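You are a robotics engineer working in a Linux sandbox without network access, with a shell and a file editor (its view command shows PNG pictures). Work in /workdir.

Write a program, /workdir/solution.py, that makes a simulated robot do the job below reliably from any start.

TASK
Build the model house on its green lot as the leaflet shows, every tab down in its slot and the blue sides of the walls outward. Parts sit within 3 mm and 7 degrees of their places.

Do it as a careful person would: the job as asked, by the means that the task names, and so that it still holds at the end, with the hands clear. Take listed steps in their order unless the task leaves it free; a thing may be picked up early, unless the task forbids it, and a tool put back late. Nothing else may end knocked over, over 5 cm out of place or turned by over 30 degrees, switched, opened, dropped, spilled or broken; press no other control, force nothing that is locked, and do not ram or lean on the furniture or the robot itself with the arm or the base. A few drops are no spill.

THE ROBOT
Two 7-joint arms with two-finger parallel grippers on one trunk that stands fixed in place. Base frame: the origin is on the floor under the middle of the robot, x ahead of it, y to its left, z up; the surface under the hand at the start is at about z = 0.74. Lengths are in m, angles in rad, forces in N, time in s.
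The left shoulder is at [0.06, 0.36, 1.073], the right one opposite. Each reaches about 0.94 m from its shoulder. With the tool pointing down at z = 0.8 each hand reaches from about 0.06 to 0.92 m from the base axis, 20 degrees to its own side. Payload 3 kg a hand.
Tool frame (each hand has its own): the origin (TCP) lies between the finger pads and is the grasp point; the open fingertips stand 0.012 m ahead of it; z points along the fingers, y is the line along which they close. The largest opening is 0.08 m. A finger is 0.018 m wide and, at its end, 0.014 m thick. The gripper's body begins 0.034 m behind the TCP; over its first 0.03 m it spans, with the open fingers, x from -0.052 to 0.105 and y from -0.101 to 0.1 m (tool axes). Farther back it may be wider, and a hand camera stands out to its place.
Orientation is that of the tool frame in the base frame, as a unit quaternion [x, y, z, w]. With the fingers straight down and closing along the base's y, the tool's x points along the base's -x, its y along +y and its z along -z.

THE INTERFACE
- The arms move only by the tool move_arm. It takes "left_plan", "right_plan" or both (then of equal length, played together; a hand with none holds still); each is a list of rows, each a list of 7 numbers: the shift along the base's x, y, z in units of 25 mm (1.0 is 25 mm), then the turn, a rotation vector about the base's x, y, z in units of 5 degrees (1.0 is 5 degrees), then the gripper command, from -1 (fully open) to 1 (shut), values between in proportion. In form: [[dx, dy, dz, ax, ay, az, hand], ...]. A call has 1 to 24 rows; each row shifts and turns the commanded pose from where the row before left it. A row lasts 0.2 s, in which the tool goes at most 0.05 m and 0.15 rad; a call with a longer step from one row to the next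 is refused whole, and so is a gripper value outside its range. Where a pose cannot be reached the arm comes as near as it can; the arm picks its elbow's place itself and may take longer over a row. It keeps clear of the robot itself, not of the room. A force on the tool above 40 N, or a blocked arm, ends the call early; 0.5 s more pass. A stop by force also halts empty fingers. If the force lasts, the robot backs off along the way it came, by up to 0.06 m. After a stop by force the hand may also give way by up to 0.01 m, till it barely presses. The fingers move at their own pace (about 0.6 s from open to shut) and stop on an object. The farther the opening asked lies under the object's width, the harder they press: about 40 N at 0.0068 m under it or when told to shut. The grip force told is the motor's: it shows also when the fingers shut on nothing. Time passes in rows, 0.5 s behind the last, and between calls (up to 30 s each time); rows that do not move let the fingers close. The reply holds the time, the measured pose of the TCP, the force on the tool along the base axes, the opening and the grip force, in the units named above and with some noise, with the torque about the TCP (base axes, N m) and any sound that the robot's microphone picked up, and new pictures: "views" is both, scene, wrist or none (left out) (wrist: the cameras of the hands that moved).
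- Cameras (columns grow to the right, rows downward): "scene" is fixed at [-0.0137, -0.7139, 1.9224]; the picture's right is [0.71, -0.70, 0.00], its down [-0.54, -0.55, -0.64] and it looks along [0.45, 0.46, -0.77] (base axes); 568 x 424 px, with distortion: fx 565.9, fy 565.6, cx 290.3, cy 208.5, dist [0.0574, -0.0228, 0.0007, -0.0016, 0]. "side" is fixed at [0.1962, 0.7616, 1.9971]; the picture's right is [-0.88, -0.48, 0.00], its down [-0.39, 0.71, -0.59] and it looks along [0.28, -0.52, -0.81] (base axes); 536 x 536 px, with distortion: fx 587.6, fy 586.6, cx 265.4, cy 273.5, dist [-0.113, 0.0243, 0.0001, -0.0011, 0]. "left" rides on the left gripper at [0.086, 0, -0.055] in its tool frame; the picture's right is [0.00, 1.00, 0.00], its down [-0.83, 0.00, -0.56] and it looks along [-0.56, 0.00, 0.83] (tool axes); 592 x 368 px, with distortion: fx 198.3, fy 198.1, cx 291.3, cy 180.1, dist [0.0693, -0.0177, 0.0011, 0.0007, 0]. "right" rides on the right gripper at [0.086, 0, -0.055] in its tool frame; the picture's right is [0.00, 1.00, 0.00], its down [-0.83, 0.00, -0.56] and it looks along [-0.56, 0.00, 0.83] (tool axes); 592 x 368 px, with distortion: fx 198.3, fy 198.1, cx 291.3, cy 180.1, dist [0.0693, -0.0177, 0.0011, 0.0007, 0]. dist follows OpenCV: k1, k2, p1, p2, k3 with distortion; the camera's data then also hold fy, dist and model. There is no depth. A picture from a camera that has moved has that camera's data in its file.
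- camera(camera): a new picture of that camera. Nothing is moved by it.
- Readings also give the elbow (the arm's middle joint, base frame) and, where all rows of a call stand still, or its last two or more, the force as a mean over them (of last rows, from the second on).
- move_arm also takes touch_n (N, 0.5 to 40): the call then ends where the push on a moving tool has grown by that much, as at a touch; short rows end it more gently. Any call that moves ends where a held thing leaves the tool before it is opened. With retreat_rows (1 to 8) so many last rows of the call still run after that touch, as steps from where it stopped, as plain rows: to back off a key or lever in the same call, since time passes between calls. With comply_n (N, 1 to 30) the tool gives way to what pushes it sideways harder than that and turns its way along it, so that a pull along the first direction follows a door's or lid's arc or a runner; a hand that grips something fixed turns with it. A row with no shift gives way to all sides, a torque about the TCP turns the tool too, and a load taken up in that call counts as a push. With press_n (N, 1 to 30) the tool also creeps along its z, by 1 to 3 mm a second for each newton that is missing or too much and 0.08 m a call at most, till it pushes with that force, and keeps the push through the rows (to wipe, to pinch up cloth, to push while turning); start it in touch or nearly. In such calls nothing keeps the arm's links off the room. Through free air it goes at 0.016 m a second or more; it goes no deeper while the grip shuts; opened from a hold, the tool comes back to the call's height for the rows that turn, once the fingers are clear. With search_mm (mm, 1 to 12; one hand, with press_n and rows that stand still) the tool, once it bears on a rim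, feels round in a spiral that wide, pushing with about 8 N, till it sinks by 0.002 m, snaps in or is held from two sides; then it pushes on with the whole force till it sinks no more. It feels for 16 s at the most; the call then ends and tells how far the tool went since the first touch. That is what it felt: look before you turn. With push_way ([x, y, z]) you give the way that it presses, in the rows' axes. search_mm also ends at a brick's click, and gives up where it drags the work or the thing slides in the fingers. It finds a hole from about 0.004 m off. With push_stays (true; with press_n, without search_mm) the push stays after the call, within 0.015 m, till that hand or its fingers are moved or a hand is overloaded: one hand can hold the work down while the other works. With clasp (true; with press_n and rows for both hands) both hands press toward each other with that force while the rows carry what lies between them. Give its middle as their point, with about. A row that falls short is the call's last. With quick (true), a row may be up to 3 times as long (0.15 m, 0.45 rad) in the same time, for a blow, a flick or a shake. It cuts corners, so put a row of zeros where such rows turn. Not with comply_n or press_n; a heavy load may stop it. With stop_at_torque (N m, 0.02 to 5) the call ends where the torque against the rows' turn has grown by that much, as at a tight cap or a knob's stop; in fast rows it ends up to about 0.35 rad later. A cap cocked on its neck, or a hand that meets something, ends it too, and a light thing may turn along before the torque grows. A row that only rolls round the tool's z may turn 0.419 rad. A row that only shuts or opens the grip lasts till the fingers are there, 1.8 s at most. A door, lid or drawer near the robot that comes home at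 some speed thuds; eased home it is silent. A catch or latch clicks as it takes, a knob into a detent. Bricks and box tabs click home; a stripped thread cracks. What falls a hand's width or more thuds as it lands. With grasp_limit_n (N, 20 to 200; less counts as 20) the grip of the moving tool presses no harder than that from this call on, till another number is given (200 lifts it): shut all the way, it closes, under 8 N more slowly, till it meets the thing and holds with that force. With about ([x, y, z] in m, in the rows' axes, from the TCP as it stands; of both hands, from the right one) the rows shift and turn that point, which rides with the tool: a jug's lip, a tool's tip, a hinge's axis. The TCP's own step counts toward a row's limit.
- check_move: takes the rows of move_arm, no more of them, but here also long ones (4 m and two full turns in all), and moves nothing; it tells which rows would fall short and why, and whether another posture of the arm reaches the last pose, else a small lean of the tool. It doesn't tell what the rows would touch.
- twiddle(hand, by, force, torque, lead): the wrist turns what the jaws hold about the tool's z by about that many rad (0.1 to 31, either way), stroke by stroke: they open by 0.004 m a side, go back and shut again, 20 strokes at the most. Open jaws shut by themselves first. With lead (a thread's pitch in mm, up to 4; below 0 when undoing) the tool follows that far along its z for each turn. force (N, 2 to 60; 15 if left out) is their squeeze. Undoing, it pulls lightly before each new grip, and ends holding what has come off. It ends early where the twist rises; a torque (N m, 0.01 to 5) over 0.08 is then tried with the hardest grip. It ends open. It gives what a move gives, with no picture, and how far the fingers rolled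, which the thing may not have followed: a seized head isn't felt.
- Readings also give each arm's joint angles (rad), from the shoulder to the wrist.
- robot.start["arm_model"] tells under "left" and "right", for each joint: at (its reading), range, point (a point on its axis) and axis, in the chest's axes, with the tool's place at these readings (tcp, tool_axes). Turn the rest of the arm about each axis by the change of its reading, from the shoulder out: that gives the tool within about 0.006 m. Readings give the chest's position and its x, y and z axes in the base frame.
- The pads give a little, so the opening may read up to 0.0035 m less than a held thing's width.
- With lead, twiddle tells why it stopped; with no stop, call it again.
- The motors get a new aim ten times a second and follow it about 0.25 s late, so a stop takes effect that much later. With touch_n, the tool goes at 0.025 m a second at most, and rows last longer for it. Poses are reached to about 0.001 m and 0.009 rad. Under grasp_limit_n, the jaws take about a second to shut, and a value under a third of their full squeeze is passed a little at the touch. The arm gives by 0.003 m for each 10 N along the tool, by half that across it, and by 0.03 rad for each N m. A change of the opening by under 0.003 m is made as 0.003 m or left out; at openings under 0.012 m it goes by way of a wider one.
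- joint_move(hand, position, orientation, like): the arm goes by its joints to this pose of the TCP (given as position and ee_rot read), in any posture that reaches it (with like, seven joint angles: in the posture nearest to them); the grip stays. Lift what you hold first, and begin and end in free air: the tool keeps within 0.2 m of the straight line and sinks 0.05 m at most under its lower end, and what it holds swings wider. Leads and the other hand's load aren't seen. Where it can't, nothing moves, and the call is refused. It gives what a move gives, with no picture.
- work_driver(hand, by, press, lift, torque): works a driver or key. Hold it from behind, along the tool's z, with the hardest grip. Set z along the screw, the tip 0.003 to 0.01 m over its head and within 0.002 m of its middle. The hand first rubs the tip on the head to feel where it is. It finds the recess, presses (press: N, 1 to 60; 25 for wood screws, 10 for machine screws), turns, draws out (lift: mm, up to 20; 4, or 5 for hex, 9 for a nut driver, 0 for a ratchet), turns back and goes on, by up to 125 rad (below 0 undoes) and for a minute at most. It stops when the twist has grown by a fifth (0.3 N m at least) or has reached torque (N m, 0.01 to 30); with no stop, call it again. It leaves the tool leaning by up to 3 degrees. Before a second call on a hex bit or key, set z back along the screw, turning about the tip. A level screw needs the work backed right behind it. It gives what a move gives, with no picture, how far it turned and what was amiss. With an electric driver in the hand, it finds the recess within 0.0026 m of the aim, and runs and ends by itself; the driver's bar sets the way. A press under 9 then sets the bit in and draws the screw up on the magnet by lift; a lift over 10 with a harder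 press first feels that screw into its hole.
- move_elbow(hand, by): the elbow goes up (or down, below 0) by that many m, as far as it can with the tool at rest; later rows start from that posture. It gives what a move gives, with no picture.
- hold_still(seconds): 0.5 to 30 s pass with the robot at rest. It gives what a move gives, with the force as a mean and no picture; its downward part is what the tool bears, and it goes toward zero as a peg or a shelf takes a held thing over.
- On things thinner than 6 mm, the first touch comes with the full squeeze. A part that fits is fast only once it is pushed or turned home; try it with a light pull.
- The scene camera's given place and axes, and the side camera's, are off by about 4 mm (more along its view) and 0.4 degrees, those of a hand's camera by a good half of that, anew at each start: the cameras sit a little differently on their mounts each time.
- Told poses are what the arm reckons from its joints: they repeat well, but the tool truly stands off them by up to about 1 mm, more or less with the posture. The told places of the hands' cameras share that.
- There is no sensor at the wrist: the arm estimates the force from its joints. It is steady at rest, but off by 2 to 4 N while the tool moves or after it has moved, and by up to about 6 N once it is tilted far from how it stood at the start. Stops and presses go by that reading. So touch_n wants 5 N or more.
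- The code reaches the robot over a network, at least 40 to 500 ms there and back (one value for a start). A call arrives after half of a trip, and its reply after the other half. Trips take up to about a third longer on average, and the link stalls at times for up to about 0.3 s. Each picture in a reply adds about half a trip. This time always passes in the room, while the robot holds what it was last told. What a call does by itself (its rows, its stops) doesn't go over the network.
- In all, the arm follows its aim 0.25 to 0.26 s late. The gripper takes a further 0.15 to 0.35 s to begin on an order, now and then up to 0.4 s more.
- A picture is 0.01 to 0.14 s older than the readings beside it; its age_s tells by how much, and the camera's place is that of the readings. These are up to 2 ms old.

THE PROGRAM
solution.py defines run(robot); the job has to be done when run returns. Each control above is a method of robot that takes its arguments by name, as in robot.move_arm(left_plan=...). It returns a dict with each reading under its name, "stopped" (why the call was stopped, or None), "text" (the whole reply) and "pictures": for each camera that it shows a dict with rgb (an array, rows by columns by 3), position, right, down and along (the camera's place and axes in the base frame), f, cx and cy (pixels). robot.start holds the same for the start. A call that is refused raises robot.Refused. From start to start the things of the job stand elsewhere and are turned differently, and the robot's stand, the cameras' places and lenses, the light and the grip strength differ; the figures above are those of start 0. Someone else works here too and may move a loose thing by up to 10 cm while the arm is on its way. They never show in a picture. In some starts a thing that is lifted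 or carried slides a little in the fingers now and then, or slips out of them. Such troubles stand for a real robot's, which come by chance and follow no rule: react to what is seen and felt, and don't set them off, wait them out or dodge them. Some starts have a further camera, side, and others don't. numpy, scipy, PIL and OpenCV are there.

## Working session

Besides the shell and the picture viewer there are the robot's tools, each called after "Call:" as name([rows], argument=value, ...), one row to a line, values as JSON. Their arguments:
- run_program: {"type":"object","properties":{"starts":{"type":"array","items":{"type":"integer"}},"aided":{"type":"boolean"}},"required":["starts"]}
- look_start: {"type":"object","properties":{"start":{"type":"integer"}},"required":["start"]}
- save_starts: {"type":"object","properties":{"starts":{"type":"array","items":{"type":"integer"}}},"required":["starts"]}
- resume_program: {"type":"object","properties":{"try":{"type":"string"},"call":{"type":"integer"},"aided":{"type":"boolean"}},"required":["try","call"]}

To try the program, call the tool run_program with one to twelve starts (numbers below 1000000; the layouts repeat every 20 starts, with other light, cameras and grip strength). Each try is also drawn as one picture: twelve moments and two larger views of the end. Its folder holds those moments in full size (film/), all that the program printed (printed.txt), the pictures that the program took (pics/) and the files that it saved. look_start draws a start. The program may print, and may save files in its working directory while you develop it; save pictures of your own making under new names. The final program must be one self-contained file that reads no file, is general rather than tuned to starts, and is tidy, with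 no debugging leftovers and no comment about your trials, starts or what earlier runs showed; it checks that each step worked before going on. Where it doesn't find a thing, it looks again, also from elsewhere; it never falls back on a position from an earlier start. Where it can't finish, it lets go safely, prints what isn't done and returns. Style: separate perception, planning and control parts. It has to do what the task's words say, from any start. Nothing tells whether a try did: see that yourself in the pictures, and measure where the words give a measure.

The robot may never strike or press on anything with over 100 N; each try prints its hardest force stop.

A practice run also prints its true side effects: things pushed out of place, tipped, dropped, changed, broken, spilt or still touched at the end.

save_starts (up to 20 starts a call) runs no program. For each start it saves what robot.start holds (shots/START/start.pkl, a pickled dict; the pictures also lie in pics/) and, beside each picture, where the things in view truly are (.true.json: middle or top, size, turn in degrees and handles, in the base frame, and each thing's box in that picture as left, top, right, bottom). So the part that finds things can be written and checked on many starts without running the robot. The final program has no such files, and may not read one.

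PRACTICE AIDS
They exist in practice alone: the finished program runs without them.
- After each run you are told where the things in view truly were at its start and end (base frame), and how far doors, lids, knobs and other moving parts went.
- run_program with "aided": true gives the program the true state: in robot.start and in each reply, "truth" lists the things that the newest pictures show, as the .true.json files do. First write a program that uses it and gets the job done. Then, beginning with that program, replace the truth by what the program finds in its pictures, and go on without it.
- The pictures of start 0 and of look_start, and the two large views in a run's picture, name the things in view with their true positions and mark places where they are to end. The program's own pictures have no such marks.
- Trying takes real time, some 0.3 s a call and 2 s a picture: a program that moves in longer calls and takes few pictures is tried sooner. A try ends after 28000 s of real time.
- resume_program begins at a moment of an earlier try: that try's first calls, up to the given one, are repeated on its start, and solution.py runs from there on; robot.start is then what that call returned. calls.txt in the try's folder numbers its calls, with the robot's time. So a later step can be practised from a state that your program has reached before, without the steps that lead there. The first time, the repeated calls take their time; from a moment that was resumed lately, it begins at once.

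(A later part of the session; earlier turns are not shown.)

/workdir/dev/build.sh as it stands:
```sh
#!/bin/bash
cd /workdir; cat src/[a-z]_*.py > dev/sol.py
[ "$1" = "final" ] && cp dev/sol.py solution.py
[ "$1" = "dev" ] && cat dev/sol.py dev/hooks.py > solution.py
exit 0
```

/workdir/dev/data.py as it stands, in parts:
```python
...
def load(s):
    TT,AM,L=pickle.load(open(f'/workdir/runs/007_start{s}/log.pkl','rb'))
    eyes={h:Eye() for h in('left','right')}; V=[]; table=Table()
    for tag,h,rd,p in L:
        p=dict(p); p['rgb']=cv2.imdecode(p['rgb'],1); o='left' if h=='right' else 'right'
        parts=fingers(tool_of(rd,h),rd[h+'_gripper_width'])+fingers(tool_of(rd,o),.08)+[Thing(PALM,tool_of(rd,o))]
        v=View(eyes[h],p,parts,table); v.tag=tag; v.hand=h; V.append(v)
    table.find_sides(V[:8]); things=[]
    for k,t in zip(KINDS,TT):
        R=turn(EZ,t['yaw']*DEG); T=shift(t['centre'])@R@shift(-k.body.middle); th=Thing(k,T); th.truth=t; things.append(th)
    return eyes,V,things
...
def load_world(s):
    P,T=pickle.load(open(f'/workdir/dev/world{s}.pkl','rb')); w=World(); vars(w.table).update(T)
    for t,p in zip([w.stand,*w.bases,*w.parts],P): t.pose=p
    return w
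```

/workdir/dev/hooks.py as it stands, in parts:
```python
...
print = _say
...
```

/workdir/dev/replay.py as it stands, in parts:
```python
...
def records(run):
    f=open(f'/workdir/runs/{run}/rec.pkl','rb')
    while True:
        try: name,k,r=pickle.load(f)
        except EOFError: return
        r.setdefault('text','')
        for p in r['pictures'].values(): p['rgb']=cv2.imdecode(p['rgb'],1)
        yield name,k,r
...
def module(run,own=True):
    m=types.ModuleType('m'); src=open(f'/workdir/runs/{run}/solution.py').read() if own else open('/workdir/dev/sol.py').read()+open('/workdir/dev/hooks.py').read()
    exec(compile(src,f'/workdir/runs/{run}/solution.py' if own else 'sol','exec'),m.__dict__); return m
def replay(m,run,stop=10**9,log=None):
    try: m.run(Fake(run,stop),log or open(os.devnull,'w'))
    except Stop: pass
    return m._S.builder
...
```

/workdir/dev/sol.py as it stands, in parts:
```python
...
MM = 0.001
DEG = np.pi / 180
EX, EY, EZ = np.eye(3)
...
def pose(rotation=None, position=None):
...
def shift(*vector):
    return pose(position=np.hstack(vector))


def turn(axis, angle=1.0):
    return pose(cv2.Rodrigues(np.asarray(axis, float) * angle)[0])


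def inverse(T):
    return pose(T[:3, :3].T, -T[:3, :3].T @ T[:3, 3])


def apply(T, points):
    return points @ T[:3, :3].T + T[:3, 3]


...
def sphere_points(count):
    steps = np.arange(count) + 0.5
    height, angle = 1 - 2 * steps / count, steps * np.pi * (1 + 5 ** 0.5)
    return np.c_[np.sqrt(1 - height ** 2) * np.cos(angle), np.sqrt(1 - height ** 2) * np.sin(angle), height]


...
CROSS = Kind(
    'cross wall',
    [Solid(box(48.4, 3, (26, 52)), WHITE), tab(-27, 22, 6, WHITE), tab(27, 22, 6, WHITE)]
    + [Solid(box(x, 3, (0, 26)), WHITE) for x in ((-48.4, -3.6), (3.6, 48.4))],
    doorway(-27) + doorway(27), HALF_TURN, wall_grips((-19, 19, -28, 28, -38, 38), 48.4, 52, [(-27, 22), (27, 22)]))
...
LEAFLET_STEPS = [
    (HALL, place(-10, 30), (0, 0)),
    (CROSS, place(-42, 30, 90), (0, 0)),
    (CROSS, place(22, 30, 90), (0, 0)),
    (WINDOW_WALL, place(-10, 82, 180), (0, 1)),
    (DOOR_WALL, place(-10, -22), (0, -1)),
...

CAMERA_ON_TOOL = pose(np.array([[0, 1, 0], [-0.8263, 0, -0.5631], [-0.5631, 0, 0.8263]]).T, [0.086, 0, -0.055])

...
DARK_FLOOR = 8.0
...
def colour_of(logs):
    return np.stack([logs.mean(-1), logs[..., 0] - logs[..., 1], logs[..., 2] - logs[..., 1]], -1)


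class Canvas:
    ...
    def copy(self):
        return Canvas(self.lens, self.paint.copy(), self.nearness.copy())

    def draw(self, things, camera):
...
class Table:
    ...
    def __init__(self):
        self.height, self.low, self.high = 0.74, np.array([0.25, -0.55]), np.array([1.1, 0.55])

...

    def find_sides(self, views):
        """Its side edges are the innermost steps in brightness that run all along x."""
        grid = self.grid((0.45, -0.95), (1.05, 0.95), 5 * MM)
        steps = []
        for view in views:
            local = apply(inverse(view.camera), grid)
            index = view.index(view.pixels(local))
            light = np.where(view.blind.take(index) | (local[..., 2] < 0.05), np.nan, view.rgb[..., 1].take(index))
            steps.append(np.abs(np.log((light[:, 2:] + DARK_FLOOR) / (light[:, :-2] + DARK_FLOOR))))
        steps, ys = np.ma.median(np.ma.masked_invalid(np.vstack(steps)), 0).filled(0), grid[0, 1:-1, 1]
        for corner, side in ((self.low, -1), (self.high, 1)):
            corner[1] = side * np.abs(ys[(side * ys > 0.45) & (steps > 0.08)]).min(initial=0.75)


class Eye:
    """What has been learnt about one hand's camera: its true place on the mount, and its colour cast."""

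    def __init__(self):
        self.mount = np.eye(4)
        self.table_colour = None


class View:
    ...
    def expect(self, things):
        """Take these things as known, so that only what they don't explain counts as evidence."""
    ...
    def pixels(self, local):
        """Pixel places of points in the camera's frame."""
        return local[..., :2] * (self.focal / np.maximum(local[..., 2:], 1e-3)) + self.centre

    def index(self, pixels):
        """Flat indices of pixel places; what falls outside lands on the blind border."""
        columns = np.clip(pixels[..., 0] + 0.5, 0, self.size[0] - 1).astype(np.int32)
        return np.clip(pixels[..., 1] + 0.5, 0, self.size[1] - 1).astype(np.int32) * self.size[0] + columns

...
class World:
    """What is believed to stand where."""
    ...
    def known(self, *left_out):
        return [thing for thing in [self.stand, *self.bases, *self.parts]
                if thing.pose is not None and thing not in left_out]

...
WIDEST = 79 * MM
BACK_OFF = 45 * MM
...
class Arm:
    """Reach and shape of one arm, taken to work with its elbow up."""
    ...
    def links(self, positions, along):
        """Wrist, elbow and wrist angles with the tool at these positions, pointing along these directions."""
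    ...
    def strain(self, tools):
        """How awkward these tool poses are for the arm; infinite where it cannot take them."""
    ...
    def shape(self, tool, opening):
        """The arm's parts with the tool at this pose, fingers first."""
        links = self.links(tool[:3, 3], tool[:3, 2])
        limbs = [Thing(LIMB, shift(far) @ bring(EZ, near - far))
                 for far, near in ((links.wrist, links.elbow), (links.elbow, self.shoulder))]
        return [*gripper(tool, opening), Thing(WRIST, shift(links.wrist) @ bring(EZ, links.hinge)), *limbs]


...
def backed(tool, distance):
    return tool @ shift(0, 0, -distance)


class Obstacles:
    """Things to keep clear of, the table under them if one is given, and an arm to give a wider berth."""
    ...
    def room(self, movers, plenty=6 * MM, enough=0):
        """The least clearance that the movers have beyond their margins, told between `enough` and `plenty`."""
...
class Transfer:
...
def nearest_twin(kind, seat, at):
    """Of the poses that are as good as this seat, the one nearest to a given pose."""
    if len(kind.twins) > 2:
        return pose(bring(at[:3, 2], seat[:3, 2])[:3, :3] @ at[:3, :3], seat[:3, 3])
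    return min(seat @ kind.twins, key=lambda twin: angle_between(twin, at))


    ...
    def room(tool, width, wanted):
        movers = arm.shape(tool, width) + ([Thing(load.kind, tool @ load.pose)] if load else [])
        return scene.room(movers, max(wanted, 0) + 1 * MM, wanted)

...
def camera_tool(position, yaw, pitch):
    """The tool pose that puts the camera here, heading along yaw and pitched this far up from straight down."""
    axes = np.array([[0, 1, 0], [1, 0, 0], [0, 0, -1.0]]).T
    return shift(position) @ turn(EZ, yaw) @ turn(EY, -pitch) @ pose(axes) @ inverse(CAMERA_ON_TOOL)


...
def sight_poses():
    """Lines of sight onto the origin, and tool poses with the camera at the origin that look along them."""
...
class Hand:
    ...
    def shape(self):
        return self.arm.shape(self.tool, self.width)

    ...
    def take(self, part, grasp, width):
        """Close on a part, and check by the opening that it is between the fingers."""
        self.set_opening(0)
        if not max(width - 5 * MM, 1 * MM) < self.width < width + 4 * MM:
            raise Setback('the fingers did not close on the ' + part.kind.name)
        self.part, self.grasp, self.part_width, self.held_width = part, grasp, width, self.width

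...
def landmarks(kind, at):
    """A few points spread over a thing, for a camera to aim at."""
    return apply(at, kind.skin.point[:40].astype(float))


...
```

```bash
cd /workdir && python - <<'E'
import re
def sub(f,a,b,n=1):
    s=open(f).read(); assert s.count(a)>=1,(f,a); assert n!=1 or s.count(a)==1,(f,a,s.count(a)); open(f,'w').write(s.replace(a,b))
sub('src/a_geometry.py','''def inverse(T):
    return pose(T[:3, :3].T, -T[:3, :3].T @ T[:3, 3])
''','''def inverse(T):
    return np.linalg.inv(T)
''')
sub('src/b_kit.py','''CAMERA_ON_TOOL = pose(np.array([[0, 1, 0], [-0.8263, 0, -0.5631], [-0.5631, 0, 0.8263]]).T, [0.086, 0, -0.055])''',
'''CAMERA_ON_TOOL = shift(0.086, 0, -0.055) @ turn(EY, -34.27 * DEG) @ turn(EZ, 90 * DEG)''')
E
cat > dev/ed.py <<'E'
def sub(f,a,b,n=1):
    f='/workdir/src/'+{'a':'a_geometry','b':'b_kit','c':'c_perception','d':'d_planning','e':'e_control','f':'f_job','h':'../dev/hooks'}[f]+'.py'
    s=open(f).read(); assert s.count(a)==n,(f,a[:60],s.count(a)); open(f,'w').write(s.replace(a,b))
def span(f,a,z,b):
    """replace from the start of a up to (not including) z"""
    f='/workdir/src/'+{'a':'a_geometry','b':'b_kit','c':'c_perception','d':'d_planning','e':'e_control','f':'f_job','h':'../dev/hooks'}[f]+'.py'
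    s=open(f).read(); assert s.count(a)==1,(f,a,s.count(a)); i=s.index(a); j=s.index(z,i+1) if z else len(s); open(f,'w').write(s[:i]+b+s[j:])
E
dev/build.sh; cd dev; cat > t12.py <<'E'
from replay import *
from sol import *
import json,glob
np.set_printoptions(precision=3,suppress=True,linewidth=170)
print(CAMERA_ON_TOOL)
print(camera_tool((0.36,0.17,1.1),0,28*DEG)@CAMERA_ON_TOOL)
for s in range(20):
    T={}
    for f in glob.glob(f'/workdir/shots/{s}/**/*.true.json',recursive=True):
        d=json.load(open(f))
        for t in (d if isinstance(d,list) else d.get('things',d)): T[t['name']+str(t.get('centre',t.get('middle')))]=t
    xs=sorted((round(t['centre'][0],2),t['name'][6:12]) for t in T.values() if 'centre' in t and 'wall' not in t['name'])
    print(s,xs[:2],xs[-1])
E
python t12.py
```

```text
[[ 0.    -0.826 -0.563  0.086]
 [ 1.     0.     0.     0.   ]
 [ 0.    -0.563  0.826 -0.055]
 [ 0.     0.     0.     1.   ]]
[[-0.     0.883  0.469  0.36 ]
 [ 1.    -0.    -0.     0.17 ]
 [-0.     0.469 -0.883  1.1  ]
 [ 0.     0.     0.     1.   ]]
0 [(0.41, 'cherry'), (0.52, 'cypres')] (0.75, 'porch')
1 [(0.47, 'cherry'), (0.47, 'cypres')] (0.79, 'porch')
2 [(0.52, 'cherry'), (0.54, 'porch')] (0.78, 'roof')
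3 [(0.55, 'cherry'), (0.56, 'lot')] (0.84, 'roof')
4 [(0.4, 'cherry'), (0.4, 'yard s')] (0.78, 'roof')
5 [(0.57, 'porch'), (0.58, 'cypres')] (0.85, 'roof')
6 [(0.49, 'porch'), (0.51, 'cherry')] (0.85, 'cypres')
7 [(0.52, 'yard s'), (0.58, 'porch')] (0.76, 'roof')
8 [(0.53, 'yard s'), (0.54, 'cherry')] (0.91, 'cypres')
9 [(0.51, 'yard s'), (0.63, 'cypres')] (0.86, 'roof')
10 [(0.4, 'porch'), (0.43, 'cherry')] (0.87, 'roof')
11 [(0.47, 'yard s'), (0.52, 'porch')] (0.82, 'roof')
12 [(0.47, 'cherry'), (0.53, 'cypres')] (0.88, 'roof')
13 [(0.44, 'cherry'), (0.49, 'cypres')] (0.8, 'porch')
14 [(0.49, 'porch'), (0.56, 'yard s')] (0.88, 'roof')
15 [(0.38, 'cherry'), (0.51, 'cypres')] (0.81, 'roof')
16 [(0.49, 'porch'), (0.53, ' fence')] (0.77, 'roof')
17 [(0.57, 'cypres'), (0.57, 'porch')] (0.85, 'roof')
18 [(0.42, 'cherry'), (0.43, 'cypres')] (0.87, 'yard s')
19 [(0.52, 'porch'), (0.56, 'yard s')] (0.89, 'roof')
```

```bash
cd /workdir/dev && cat > t13.py <<'E'
from replay import *
from sol import *
np.set_printoptions(precision=3,suppress=True,linewidth=170)
ims=[]
for run in ('010_start3','010_start6'):
    k=0
    for n,kk,r in records(run):
        if n=='camera':
            p=list(r['pictures'].values())[0]; print(kk,p['position'],p['along']); ims.append(p['rgb'][...,::-1]); k+=1
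            if k==2: break
cv2.imwrite('../v/a.png',np.vstack([np.hstack(ims[:2]),np.hstack(ims[2:])]))
E
python t13.py
```

```text
{'camera': 'left'} [0.36  0.17  1.101] [ 0.468 -0.    -0.884]
{'camera': 'right'} [ 0.36  -0.17   1.099] [ 0.47   0.001 -0.883]
{'camera': 'left'} [0.36 0.17 1.1 ] [ 0.471 -0.002 -0.882]
{'camera': 'right'} [ 0.36  -0.17   1.099] [ 0.465  0.002 -0.885]
```

View /workdir/v/a.png

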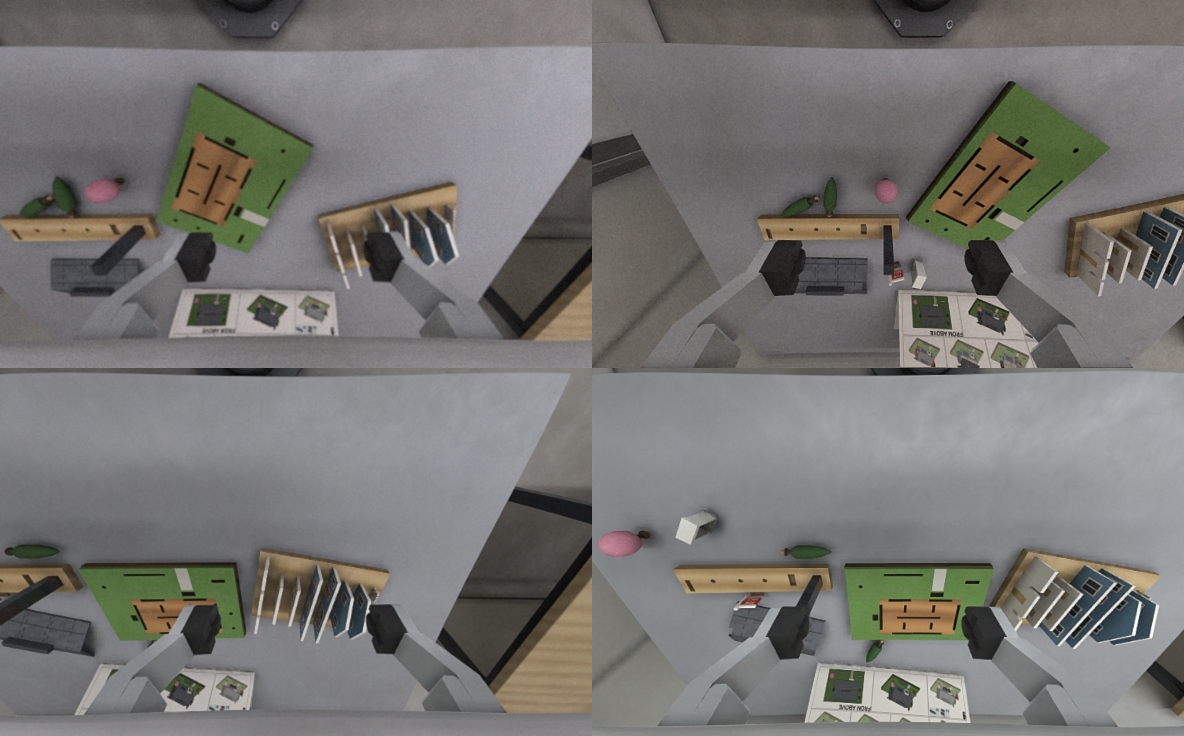

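```bash
cd /workdir/dev && python - <<'E'
from ed import *
span('c','''    def find_sides(self, views):''','''class Eye:''','''    def find_edges(self, views):
        """Its near and side edges are the innermost steps in brightness that run all the way along."""
        xs, steps = self.brightness_steps(views, (0.2, -0.45), (0.4, 0.45), 0)
        self.low[0] = xs[steps > 0.08].max(initial=0.28)
        ys, steps = self.brightness_steps(views, (0.45, -0.95), (1.05, 0.95), 1)
        for corner, side in ((self.low, -1), (self.high, 1)):
            corner[1] = side * np.abs(ys[(side * ys > 0.45) & (steps > 0.08)]).min(initial=0.75)

    def brightness_steps(self, views, low, high, axis):
        """Places along one axis, and the typical change in brightness at each."""
        grid, steps = np.moveaxis(self.grid(low, high, 5 * MM), axis, 1), []
        for view in views:
            local = apply(inverse(view.camera), grid)
            index = view.index(view.pixels(local))
            light = np.where(view.blind.take(index) | (local[..., 2] < 0.05), np.nan, view.rgb[..., 1].take(index))
            steps.append(np.abs(np.log((light[:, 2:] + DARK_FLOOR) / (light[:, :-2] + DARK_FLOOR))))
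        return grid[0, 1:-1, axis], np.ma.median(np.ma.masked_invalid(np.vstack(steps)), 0).filled(0)


''')
sub('c','np.array([0.25, -0.55])','np.array([0.35, -0.55])')
sub('f','find_sides','find_edges')
E
grep -l find_sides *.py; ./build.sh
cat > t14.py <<'E'
from replay import *
import pickle
m=module('010_start6'); b=replay(m,'010_start6',56)
W=b.world
pickle.dump(dict(poses=[t.pose for t in [W.stand,*W.bases,*W.parts]],table=(W.table.height,W.table.low,W.table.high),aim=[h.aim for h in b.rig.hands],grasp=[h.grasp for h in b.rig.hands],start=b.rig.robot.start),open('state6.pkl','wb'))
E
python t14.py; cat data.py | head -60; cat t8.py
```

```text
data.py
sol.py
setback: the hall wall or the lot has shifted
import pickle,sys,time
sys.path.insert(0,'/workdir/dev')
from sol import *
import sol
np.set_printoptions(precision=2,suppress=True,linewidth=170)
KINDS=[LOT,HALL,CROSS,CROSS,WINDOW_WALL,DOOR_WALL,GABLE,GABLE,FENCE,CHIMNEY,PORCH,CYPRESS,CYPRESS,CHERRY,SIGN,ROOF]
def tool_of(rd,h): return pose(Rotation.from_quat(rd[h+'_ee_rot']).as_matrix(),rd[h+'_position'])
def load(s):
    TT,AM,L=pickle.load(open(f'/workdir/runs/007_start{s}/log.pkl','rb'))
    eyes={h:Eye() for h in('left','right')}; V=[]; table=Table()
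    for tag,h,rd,p in L:
        p=dict(p); p['rgb']=cv2.imdecode(p['rgb'],1); o='left' if h=='right' else 'right'
        parts=fingers(tool_of(rd,h),rd[h+'_gripper_width'])+fingers(tool_of(rd,o),.08)+[Thing(PALM,tool_of(rd,o))]
        v=View(eyes[h],p,parts,table); v.tag=tag; v.hand=h; V.append(v)
    table.find_sides(V[:8]); things=[]
    for k,t in zip(KINDS,TT):
        R=turn(EZ,t['yaw']*DEG); T=shift(t['centre'])@R@shift(-k.body.middle); th=Thing(k,T); th.truth=t; things.append(th)
    return eyes,V,things
def overlay(v,things,scale=1,box=None):
    v.expect([]); c=v.backdrop.copy().draw([t for t in things if t.pose is not None],v.camera)
    im=cv2.resize(v.rgb[:,:,::-1],None,fx=scale,fy=scale,interpolation=cv2.INTER_CUBIC)
    for t in things:
        if t.pose is None: continue
        e=match_edges(v,t,c,2)
        if e is None: continue
        px=v.pixels(apply(inverse(v.camera),e.point))
        for p,m,s in zip(px,e.miss,e.sure):
            q=((p+.5)*scale-.5).round().astype(int)
            if 0<=q[0]<im.shape[1] and 0<=q[1]<im.shape[0]: im[q[1],q[0]]=(0,255,255) if abs(m)<1 and s>.5 else (0,0,255)
    if box is not None:
        c=(v.pixels(apply(inverse(v.camera),box[0]))*scale); im=cv2.getRectSubPix(im,box[1],tuple(np.round(c)+(np.array(box[1])%2==0)*.5))
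    return im[::-1,::-1].copy()
def sheet(ims,cols,name='/workdir/v/a.png'):
    ims=list(ims)
    while len(ims)%cols: ims.append(ims[0]*0)
    cv2.imwrite(name,np.vstack([np.hstack(ims[i:i+cols]) for i in range(0,len(ims),cols)]))
def rectify(v,T,xr,yr,res,grid=10,ax=(0,1),off=0):
    a=np.arange(xr[0],xr[1],res); b=np.arange(yr[1],yr[0],-res); A,B=np.meshgrid(a,b); X=np.full(A.shape+(3,),off*MM); X[...,ax[0]]=A*MM; X[...,ax[1]]=B*MM
    p=v.pixels(apply(inverse(v.camera)@T,X)).astype(np.float32); im=cv2.remap(v.rgb,p,None,cv2.INTER_CUBIC)[:,:,::-1].copy()
    if grid:
        ov=im.copy()
        for g in range(int(np.ceil(xr[0]/grid))*grid,int(xr[1]),grid):
            x=int(round((g-xr[0])/res)); cv2.line(ov,(x,0),(x,im.shape[0]),(0,255,255),1)
            if g%(2*grid)==0: cv2.putText(im,str(g),(x+1,12),0,0.4,(0,0,255),1)
        for g in range(int(np.ceil(yr[0]/grid))*grid,int(yr[1]),grid):
            y=int(round((yr[1]-g)/res)); cv2.line(ov,(0,y),(im.shape[1],y),(0,255,255),1)
            if g%(2*grid)==0: cv2.putText(im,str(g),(1,y-1),0,0.4,(0,0,255),1)
        im=cv2.addWeighted(im,0.75,ov,0.25,0)
    return im
def calibrate(eyes,V,things):
    lot=things[0]; W=V[:14]
    for v in W: v.expect([t for t in things[1:] if t.truth['tilt']<5])
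    m={e:Freedom(np.eye(4),(2,2,4),.35) for e in eyes.values()}
    adjust({lot:Freedom(lot.pose,(5,5,2),(.1,.1,3))},W,(6,5,4,3,2,2),{v:Freedom(np.eye(4),.3,.08) for v in W},m)
    return m
def load_world(s):
    P,T=pickle.load(open(f'/workdir/dev/world{s}.pkl','rb')); w=World(); vars(w.table).update(T)
    for t,p in zip([w.stand,*w.bases,*w.parts],P): t.pose=p
    return w
import re
from data import *
st=pickle.load(open('/workdir/shots/0/start.pkl','rb'))
def desc(T): return 'tilt%2.0f'%(np.arccos(-T[2,2])/DEG)
for s in map(int,sys.argv[1:]):
    w=load_world(s); arms=[Arm(h,st) for h in('left','right')]; out=[]
    for part,step in zip(w.parts,LEAFLET_STEPS):
        t0=time.time(); d=seat_on_lot(w,step); msg=part.kind.name[:6]
        b=burdens(w,part)
        for o in b:
            tr=Transfer(w,arms,o,free_ground(w,o)); pk=tr.pick(); msg+=' burden:%s:%s'%(o.kind.name,bool(pk))
            if pk: o.pose=tr.place(pk.arm,pk.grasp,pk.width).seat
        tr=Transfer(w,arms,part,d); pk=tr.pick()
        if not pk and (sg:=staging_ground(w,arms,part,d)):
            t2=Transfer(w,arms,part,sg); pk=t2.pick()
            if pk:
                pl=t2.place(pk.arm,pk.grasp,pk.width); msg+=' RELAY %s %s'%(pk.arm.name[0],desc(part.pose@pk.grasp))
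                if not pl:
                    h=t2.handover(pk.arm,pk.grasp,pk.width); pl=t2.place(arms[pk.arm is arms[0]],h.grasp,h.width); msg+=' H'
                part.pose=pl.seat; msg+=' %s'%part.middle.round(2)
                tr=Transfer(w,arms,part,d); pk=tr.pick()
        if not pk: out.append(msg+' NOPICK %.0fs'%(time.time()-t0)); part.pose=d.seats[0]; continue
        arm,grasp,width=pk.arm,pk.grasp,pk.width; other=arms[arm is arms[0]]
        msg+=' %s %s g%s o%.0f c%.1f'%(arm.name[0],desc(part.pose@grasp),(grasp[:3,3]*1e3).round().astype(int),pk.opening*1e3,pk.cost)
        if not plan_route(arm,arm.parking,backed(part.pose@grasp,BACK_OFF),WIDEST,pk.opening,None,Obstacles(w.known(),w.table,other.parked)): msg+=' NOROUTE0'
        pl=tr.place(arm,grasp,width); at=shift(0,0,.014)@part.pose@grasp
        if not pl:
            h=tr.handover(arm,grasp,width)
            if not h: out.append(msg+' NOHAND'); part.pose=d.seats[0]; continue
            if not plan_route(arm,at,h.giver_tool,width,width,Thing(part.kind,inverse(grasp)),Obstacles(w.known(part),w.table,other.parked)): msg+=' NOROUTE1'
            part.pose=h.giver_tool@inverse(grasp); at=part.pose@h.grasp
            if not plan_route(other,other.parking,backed(at,BACK_OFF),WIDEST,h.opening,None,Obstacles(w.known()+arm.shape(h.giver_tool,width),w.table)): msg+=' NOROUTE2'
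            msg+=' HAND %s/%s z%.2f'%(desc(h.giver_tool),desc(at),at[2,3])
            if not plan_route(arm,backed(h.giver_tool,BACK_OFF),arm.parking,h.release,h.release,None,Obstacles(w.known()+other.shape(at,width),w.table)): msg+=' NOROUTE3'
            arm,other,grasp,width=other,arm,h.grasp,h.width; pl=tr.place(arm,grasp,width)
        hh=hover_height(w,part,pl.seat,d.side); hov=shift(d.side)@pl.seat@shift(0,0,hh)
        r=plan_route(arm,at,hov@grasp,width,width,Thing(part.kind,inverse(grasp)),Obstacles(w.known(part),w.table,other.parked))
        msg+=' -> %s k%d c%.1f h%.0f'%(desc(pl.seat@grasp),pl.index,pl.cost,hh*1e3)+(' z%.0f'%(1e3*(r.onward[0][0][2,3]-.74)) if r else ' NOROUTE4')
        part.pose=pl.seat if not part.kind.leans else d.seats[0]
        out.append(msg+' %.1fs'%(time.time()-t0))
    print(s,'\n  '.join(o for o in out if re.search('[A-Z]|burden|[3-9]\.\ds|c[1-9].*->|-> .*c[3-9]',o)))
```

```bash
cd /workdir/dev && sed -i 's/find_sides/find_edges/' data.py && cat > t15.py <<'E'
from data import *
S=pickle.load(open('state6.pkl','rb')); w=World(); w.table.height,w.table.low,w.table.high=S['table']
for t,p in zip([w.stand,*w.bases,*w.parts],S['poses']): t.pose=p
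arms=[Arm(h,S['start']) for h in('left','right')]; part=w.parts[1]; tool=S['aim'][1]; print(tool, S['aim'][0])
seat=w.lot.pose@LEAFLET_STEPS[1][1]; t0=nearest_twin(CROSS,seat,part.pose)@S['grasp'][1]
working=[p for st in (tool,t0,backed(t0,BACK_OFF)) for p in arms[1].shape(st,WIDEST)]
points=np.vstack([landmarks(part.kind, part.pose)[::2], apply(seat, 0.02 * sphere_points(20) * (1, 1, 0))])
scene=Obstacles(w.known(),w.table,working)
lines,tools,askew=sight_poses()
for dist in (.17,.22,.27,.32):
    T=tools.copy(); T[:,:3,3]+=points.mean(0)-dist*lines
    st=arms[0].strain(T); ok=np.flatnonzero(np.isfinite(st))
    rooms=np.array([scene.room(arms[0].shape(T[k],WIDEST),.03,-1) for k in ok[::3]])
    print(dist,len(ok),[(rooms>=r).sum() for r in (0,.01,.025)])
    g=ok[::3][rooms>=.01]; print(sorted(set((int(np.arctan2(lines[k,1],lines[k,0])/DEG),int(-np.arcsin(lines[k,2])/DEG+.5)) for k in g))[:40])
E
python t15.py
```

```text
[[-1.   -0.    0.    0.74]
 [-0.    1.   -0.   -0.05]
 [-0.   -0.   -1.    0.87]
 [ 0.    0.    0.    1.  ]] [[-1.    0.    0.    0.36]
 [ 0.    1.    0.    0.5 ]
 [-0.    0.   -1.    1.1 ]
 [ 0.    0.    0.    1.  ]]
0.17 158 [np.int64(0), np.int64(0), np.int64(0)]
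[]
0.22 148 [np.int64(0), np.int64(0), np.int64(0)]
[]
0.27 143 [np.int64(2), np.int64(1), np.int64(0)]
[(-90, 24)]
0.32 129 [np.int64(9), np.int64(8), np.int64(5)]
[(-105, 24), (-105, 36), (-90, 24), (-90, 36), (-75, 24), (-75, 36), (-59, 24), (-45, 24)]
```

```bash
cd /workdir/dev && cat > t16.py <<'E'
from data import *
import glob
out=[]
for s in range(12):
    try: eyes,V,things=load(s)
    except FileNotFoundError: continue
    w=load_world(s); ch=w.parts[8]; C=[]
    if ch.pose is None: continue
    for v in V[:14]:
        v.expect([t for t in w.known(ch)]); c=v.backdrop.copy().draw([ch],v.camera)
        m=cv2.erode((c.paint==BRICK).astype(np.uint8),np.ones((5,5)))>0
        C.append(colour_of(np.log(v.rgb[m].astype(float)+DARK_FLOOR)-v.table_colour))
    C=np.vstack(C); print(s,len(C),np.percentile(C,[10,50,90],axis=0).T.ravel())
E
OMP_NUM_THREADS=1 python t16.py; cat mkworld.py
```

```text
0 10753 [-1.31 -1.09 -0.81 -0.06 -0.    0.13 -0.21 -0.02  0.03]
1 9109 [-1.41 -1.13 -0.68 -0.16 -0.01  0.13 -0.22 -0.12  0.02]
2 12034 [-1.32 -1.12 -0.8  -0.11 -0.01  0.12 -0.2  -0.03  0.03]
3 6987 [-1.26 -1.1  -0.71 -0.06 -0.    0.13 -0.21 -0.01  0.04]
4 11721 [-1.35 -1.1  -0.73 -0.1  -0.01  0.13 -0.21 -0.05  0.02]
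5 11099 [-1.3  -1.13 -0.82 -0.09  0.    0.12 -0.19 -0.03  0.02]
6 10370 [-1.38 -1.14 -0.76 -0.16 -0.02  0.11 -0.22 -0.05  0.02]
7 11680 [-1.32 -1.1  -0.83 -0.1  -0.01  0.12 -0.2  -0.02  0.03]
8 9208 [-1.37 -1.14 -0.83 -0.14 -0.01  0.12 -0.23 -0.1   0.02]
9 7203 [-1.28 -1.09 -0.73 -0.05 -0.01  0.14 -0.21  0.    0.04]
10 10483 [-1.39 -1.12 -0.82 -0.11 -0.    0.13 -0.21 -0.07  0.03]
11 10017 [-1.29 -1.09 -0.77 -0.07 -0.01  0.12 -0.19 -0.01  0.04]
from data import *
import copyreg
for s in map(int,sys.argv[1:]):
    eyes,V,things=load(s); w=World(); t0=time.time(); w.table=V[0].table; S=V[:8]
    w.stand.pose=find_stand(S,w.table)
    r=[w.find(b,S)[0] for b in w.bases]
    w.calibrate(S); w.fill_rack()
    for p in sorted((p for p in w.parts if p.kind not in RACK_ORDER),key=lambda p:-p.kind.skin.area):
        ok=w.find(p,S)[0]
        if not ok: ok=w.find(p,V)[0]; print(' retry',p.kind.name,ok)
    w.calibrate(V[:14])
    print(s,r,[t.kind.name for t in w.absent(V[:8])],round(time.time()-t0),w.table.height.round(4))
    pickle.dump(([t.pose for t in [w.stand,*w.bases,*w.parts]],vars(w.table)),open(f'/workdir/dev/world{s}.pkl','wb'))
```

```bash
cd /workdir/dev && cat > t17.py <<'E'
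from replay import *
from sol import *
np.set_printoptions(precision=2,suppress=True,linewidth=170)
def tool_of(rd,h): return pose(Rotation.from_quat(rd[h+'_ee_rot']).as_matrix(),rd[h+'_position'])
for run in sys.argv[1:]:
    R=[(n,k,{a:b for a,b in r.items() if a!='pictures'}) for n,k,r in records(run)]
    for h in ('left','right'):
        arm=Arm(h,R[0][2]); last=0
        for n,(name,k,r) in enumerate(R):
            if name=='camera' or (name=='move_arm' and h+'_plan' not in k): continue
            T=tool_of(r,h); L=arm.links(T[:3,3],T[:3,2]); e=np.linalg.norm(L.elbow-r[h+'_elbow']); d=L.wrist-arm.shoulder
            if abs(e-last)>.06: print(run[-1],h[0],n,name[:6],'err %.2f->%.2f az %.0f r %.2f twist %.1f bend %.1f'%(last,e,-arm.side*np.arctan2(d[1],d[0])/DEG,np.linalg.norm(d),L.twist,L.bend),np.array(r[h+'_joint angles'])[[0,1,2,4]])
            last=e
E
python t17.py 010_start3 010_start6 | head -60
```

```text
3 l 27 move_a err 0.01->0.12 az 22 r 0.35 twist 0.1 bend 0.9 [-0.32 -0.61  0.67  0.32]
3 l 30 move_a err 0.12->0.06 az 14 r 0.56 twist 0.1 bend 1.0 [-0.5   0.3   0.82 -0.38]
3 l 47 move_a err 0.07->0.22 az 71 r 0.50 twist 0.2 bend 0.6 [-0.74 -0.85  1.86  0.94]
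3 l 49 move_a err 0.22->0.10 az 62 r 0.48 twist 0.6 bend 0.6 [-1.17 -0.46  2.2   1.04]
3 l 55 move_a err 0.10->0.03 az -25 r 0.34 twist 0.0 bend 1.2 [-0.57 -0.72  0.12  0.08]
3 l 56 move_a err 0.03->0.17 az 22 r 0.35 twist 0.1 bend 0.9 [-0.49 -0.71  0.83  0.47]
3 l 59 move_a err 0.17->0.09 az 14 r 0.56 twist 0.1 bend 1.0 [-0.72  0.42  1.09 -0.54]
3 l 65 move_a err 0.09->0.15 az -22 r 0.34 twist 0.0 bend 0.9 [-1.17 -0.67  0.75  0.52]
3 l 76 move_a err 0.18->0.09 az 25 r 0.61 twist 0.3 bend 1.2 [-2.18 -0.74  2.47  0.67]
3 l 80 move_a err 0.10->0.29 az -25 r 0.34 twist 0.0 bend 1.2 [-2.5   1.13  2.33 -0.71]
3 l 89 move_a err 0.29->0.18 az 8 r 0.53 twist 0.0 bend 0.6 [-0.84  0.78  1.08 -0.92]
3 l 105 move_a err 0.19->0.32 az -25 r 0.34 twist 0.0 bend 1.2 [-2.42  1.22  2.29 -0.78]
3 l 115 move_a err 0.32->0.23 az 4 r 0.52 twist 0.1 bend 0.6 [-1.01  0.95  1.25 -1.12]
3 l 149 move_a err 0.16->0.24 az 30 r 0.49 twist 0.2 bend 0.8 [-0.63  0.94  1.33 -1.15]
3 l 227 move_a err 0.15->0.26 az 40 r 0.52 twist 0.0 bend 0.7 [-0.39  1.14  1.3  -1.24]
3 l 265 move_a err 0.16->0.29 az 61 r 0.58 twist 0.0 bend 1.1 [ 0.07  1.45  1.55 -1.33]
3 r 19 move_a err 0.09->0.22 az 61 r 0.43 twist 0.7 bend 0.4 [-0.35  0.73  1.32 -0.85]
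3 r 25 move_a err 0.20->0.29 az 8 r 0.27 twist 0.1 bend 1.2 [-2.05  1.23  2.35 -0.79]
3 r 27 move_a err 0.30->0.12 az 22 r 0.35 twist 0.1 bend 0.9 [-2.06  0.59  2.5  -0.54]
3 r 36 move_a err 0.08->0.20 az -22 r 0.34 twist 0.0 bend 0.9 [-2.54  0.79  2.25 -0.74]
3 r 40 move_a err 0.20->0.10 az 22 r 0.64 twist 0.1 bend 0.9 [-2.21 -0.85  2.39  0.6 ]
3 r 44 move_a err 0.09->0.02 az 12 r 0.37 twist 0.3 bend 1.2 [-1.9   0.07  2.1   0.22]
3 r 46 move_a err 0.02->0.29 az -25 r 0.34 twist 0.0 bend 1.2 [-2.51  1.12  2.33 -0.71]
3 r 56 move_a err 0.29->0.11 az 23 r 0.35 twist 0.1 bend 0.9 [-2.08  0.58  2.52 -0.52]
3 r 65 move_a err 0.08->0.20 az -21 r 0.34 twist 0.0 bend 0.9 [-2.54  0.79  2.25 -0.74]
3 r 69 move_a err 0.20->0.11 az 19 r 0.63 twist 0.1 bend 0.8 [-2.22 -0.82  2.36  0.57]
3 r 73 move_a err 0.10->0.24 az -25 r 0.34 twist 0.0 bend 1.2 [-1.37 -1.02  0.74  0.62]
3 r 83 move_a err 0.29->0.15 az 30 r 0.62 twist 0.4 bend 1.2 [-1.88 -1.02  2.07  1.13]
3 r 87 move_a err 0.10->0.34 az -18 r 0.33 twist 0.0 bend 1.2 [-1.52 -1.28  0.89  0.82]
3 r 111 move_a err 0.31->0.18 az 35 r 0.64 twist 0.1 bend 1.4 [-1.75 -1.2   1.84  1.09]
3 r 113 move_a err 0.18->0.39 az -25 r 0.34 twist 0.0 bend 1.2 [-1.79 -1.41  0.89  0.91]
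6 l 20 move_a err 0.02->0.16 az -25 r 0.34 twist 0.0 bend 1.2 [ 0.24 -0.86 -0.56 -0.43]
6 l 101 move_a err 0.16->0.08 az 8 r 0.62 twist 0.2 bend 1.3 [ 0.62  0.75 -0.64  0.64]
6 l 103 move_a err 0.08->0.16 az -24 r 0.34 twist 0.0 bend 1.2 [ 0.26 -0.87 -0.57 -0.45]
6 l 111 move_a err 0.16->0.06 az 19 r 0.67 twist 1.0 bend 1.0 [ 0.66  1.   -0.54  1.4 ]
6 l 121 move_a err 0.06->0.16 az -25 r 0.34 twist 0.0 bend 1.2 [ 0.25 -0.87 -0.57 -0.44]
6 l 126 move_a err 0.16->0.08 az 10 r 0.50 twist 0.2 bend 0.6 [ 0.84  0.45 -0.7   0.63]
6 l 156 move_a err 0.03->0.12 az 8 r 0.53 twist 0.0 bend 0.7 [ 0.88  0.65 -0.8   0.65]
6 l 161 move_a err 0.12->0.05 az 23 r 0.62 twist 0.0 bend 0.9 [ 0.69  0.76 -0.35  0.3 ]
6 r 23 move_a err 0.03->0.09 az 15 r 0.66 twist 0.3 bend 1.2 [-0.23  0.94  0.73 -0.25]
6 r 31 move_a err 0.02->0.09 az 39 r 0.66 twist 0.0 bend 0.9 [ 0.25  0.99  0.63 -0.6 ]
6 r 48 move_a err 0.09->0.01 az 44 r 0.61 twist 0.4 bend 0.6 [ 0.81  0.68 -0.05 -0.39]
6 r 50 move_a err 0.01->0.07 az 42 r 0.67 twist 0.0 bend 1.0 [ 0.36  1.03  0.58 -0.57]
6 r 78 move_a err 0.00->0.08 az 36 r 0.67 twist 0.4 bend 1.0 [ 0.21  0.99  0.65 -0.21]
6 r 109 move_a err 0.02->0.09 az 16 r 0.67 twist 0.3 bend 1.0 [-0.2   1.01  0.75 -0.42]
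```

```bash
cd /workdir/dev && grep -h -a -o "stopped in row[^;]*left the tool[^\"]\{0,80\}" -r ../runs/006_start0/*.txt | head -2; python - <<'E'
import pickle
L=pickle.load(open('/workdir/runs/006_start0/log.pkl','rb'))
print([r[1].get('stopped') for r in L if r[1].get('stopped')][:3])
from replay import *
for n,k,r in records('010_start6'):
    if n=='camera': print({a:(b if a!='text' else b[:300]) for a,b in r.items() if a not in('pictures','truth')}); break
E
grep -a -i "left the tool" -r ../runs/006_start0/ --include=*.txt | head -3 | cut -c1-300; python -c "
import pickle;s=pickle.load(open('/workdir/shots/0/start.pkl','rb'));print(s['arm_model']['left'])"
```

```text
stopped in row 4 (left hand): the held thing left the tool; the commanded pose is now the measured one
stopped in row 9 (left hand): the held thing left the tool; the commanded pose is now the measured one
['stopped in row 4 (left hand): the held thing left the tool; the commanded pose is now the measured one']
{'stopped': None, 'taken': '', 'text': ''}
../runs/006_start0/printed.txt:stopped stopped in row 4 (left hand): the held thing left the tool; the commanded pose is now the measured one
../runs/006_start0/printed.txt:stopped stopped in row 9 (left hand): the held thing left the tool; the commanded pose is now the measured one
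{'at': [0.10105, 0.08482, -0.00384, 2.16054, 0.00105, 0.89605, 0.09634], 'range': [[-2.86234, 2.86234], [-1.72788, 1.72788], [-2.86234, 2.86234], [0.10472, 3.03687], [-2.86234, 2.86234], [-0.57596, 3.12414], [-3.64774, 2.07694]], 'point': [[0.06, 0.36, 0.0], [0.06, 0.36, 0.0], [0.0867, 0.3573, 0.3149], [0.1685, 0.3493, 0.3079], [0.5182, 0.3153, 0.1324], [0.5182, 0.3153, 0.1324], [0.6058, 0.3068, 0.0254]], 'axis': [[0.0, 0.0, -1.0], [0.1008, 0.9949, 0.0], [-0.0843, 0.0085, -0.9964], [0.0969, 0.9953, 0.0003], [-0.7772, 0.0755, 0.6247], [0.0963, 0.9954, -0.0005], [0.0, 0.0005, 1.0]], 'slides': [False, False, False, False, False, False, False], 'tcp': [0.6058, 0.3068, -0.0746], 'tool_axes': [[-1.0, 0.0002, 0.0], [0.0002, 1.0, -0.0005], [0.0, -0.0005, -1.0]]}
```

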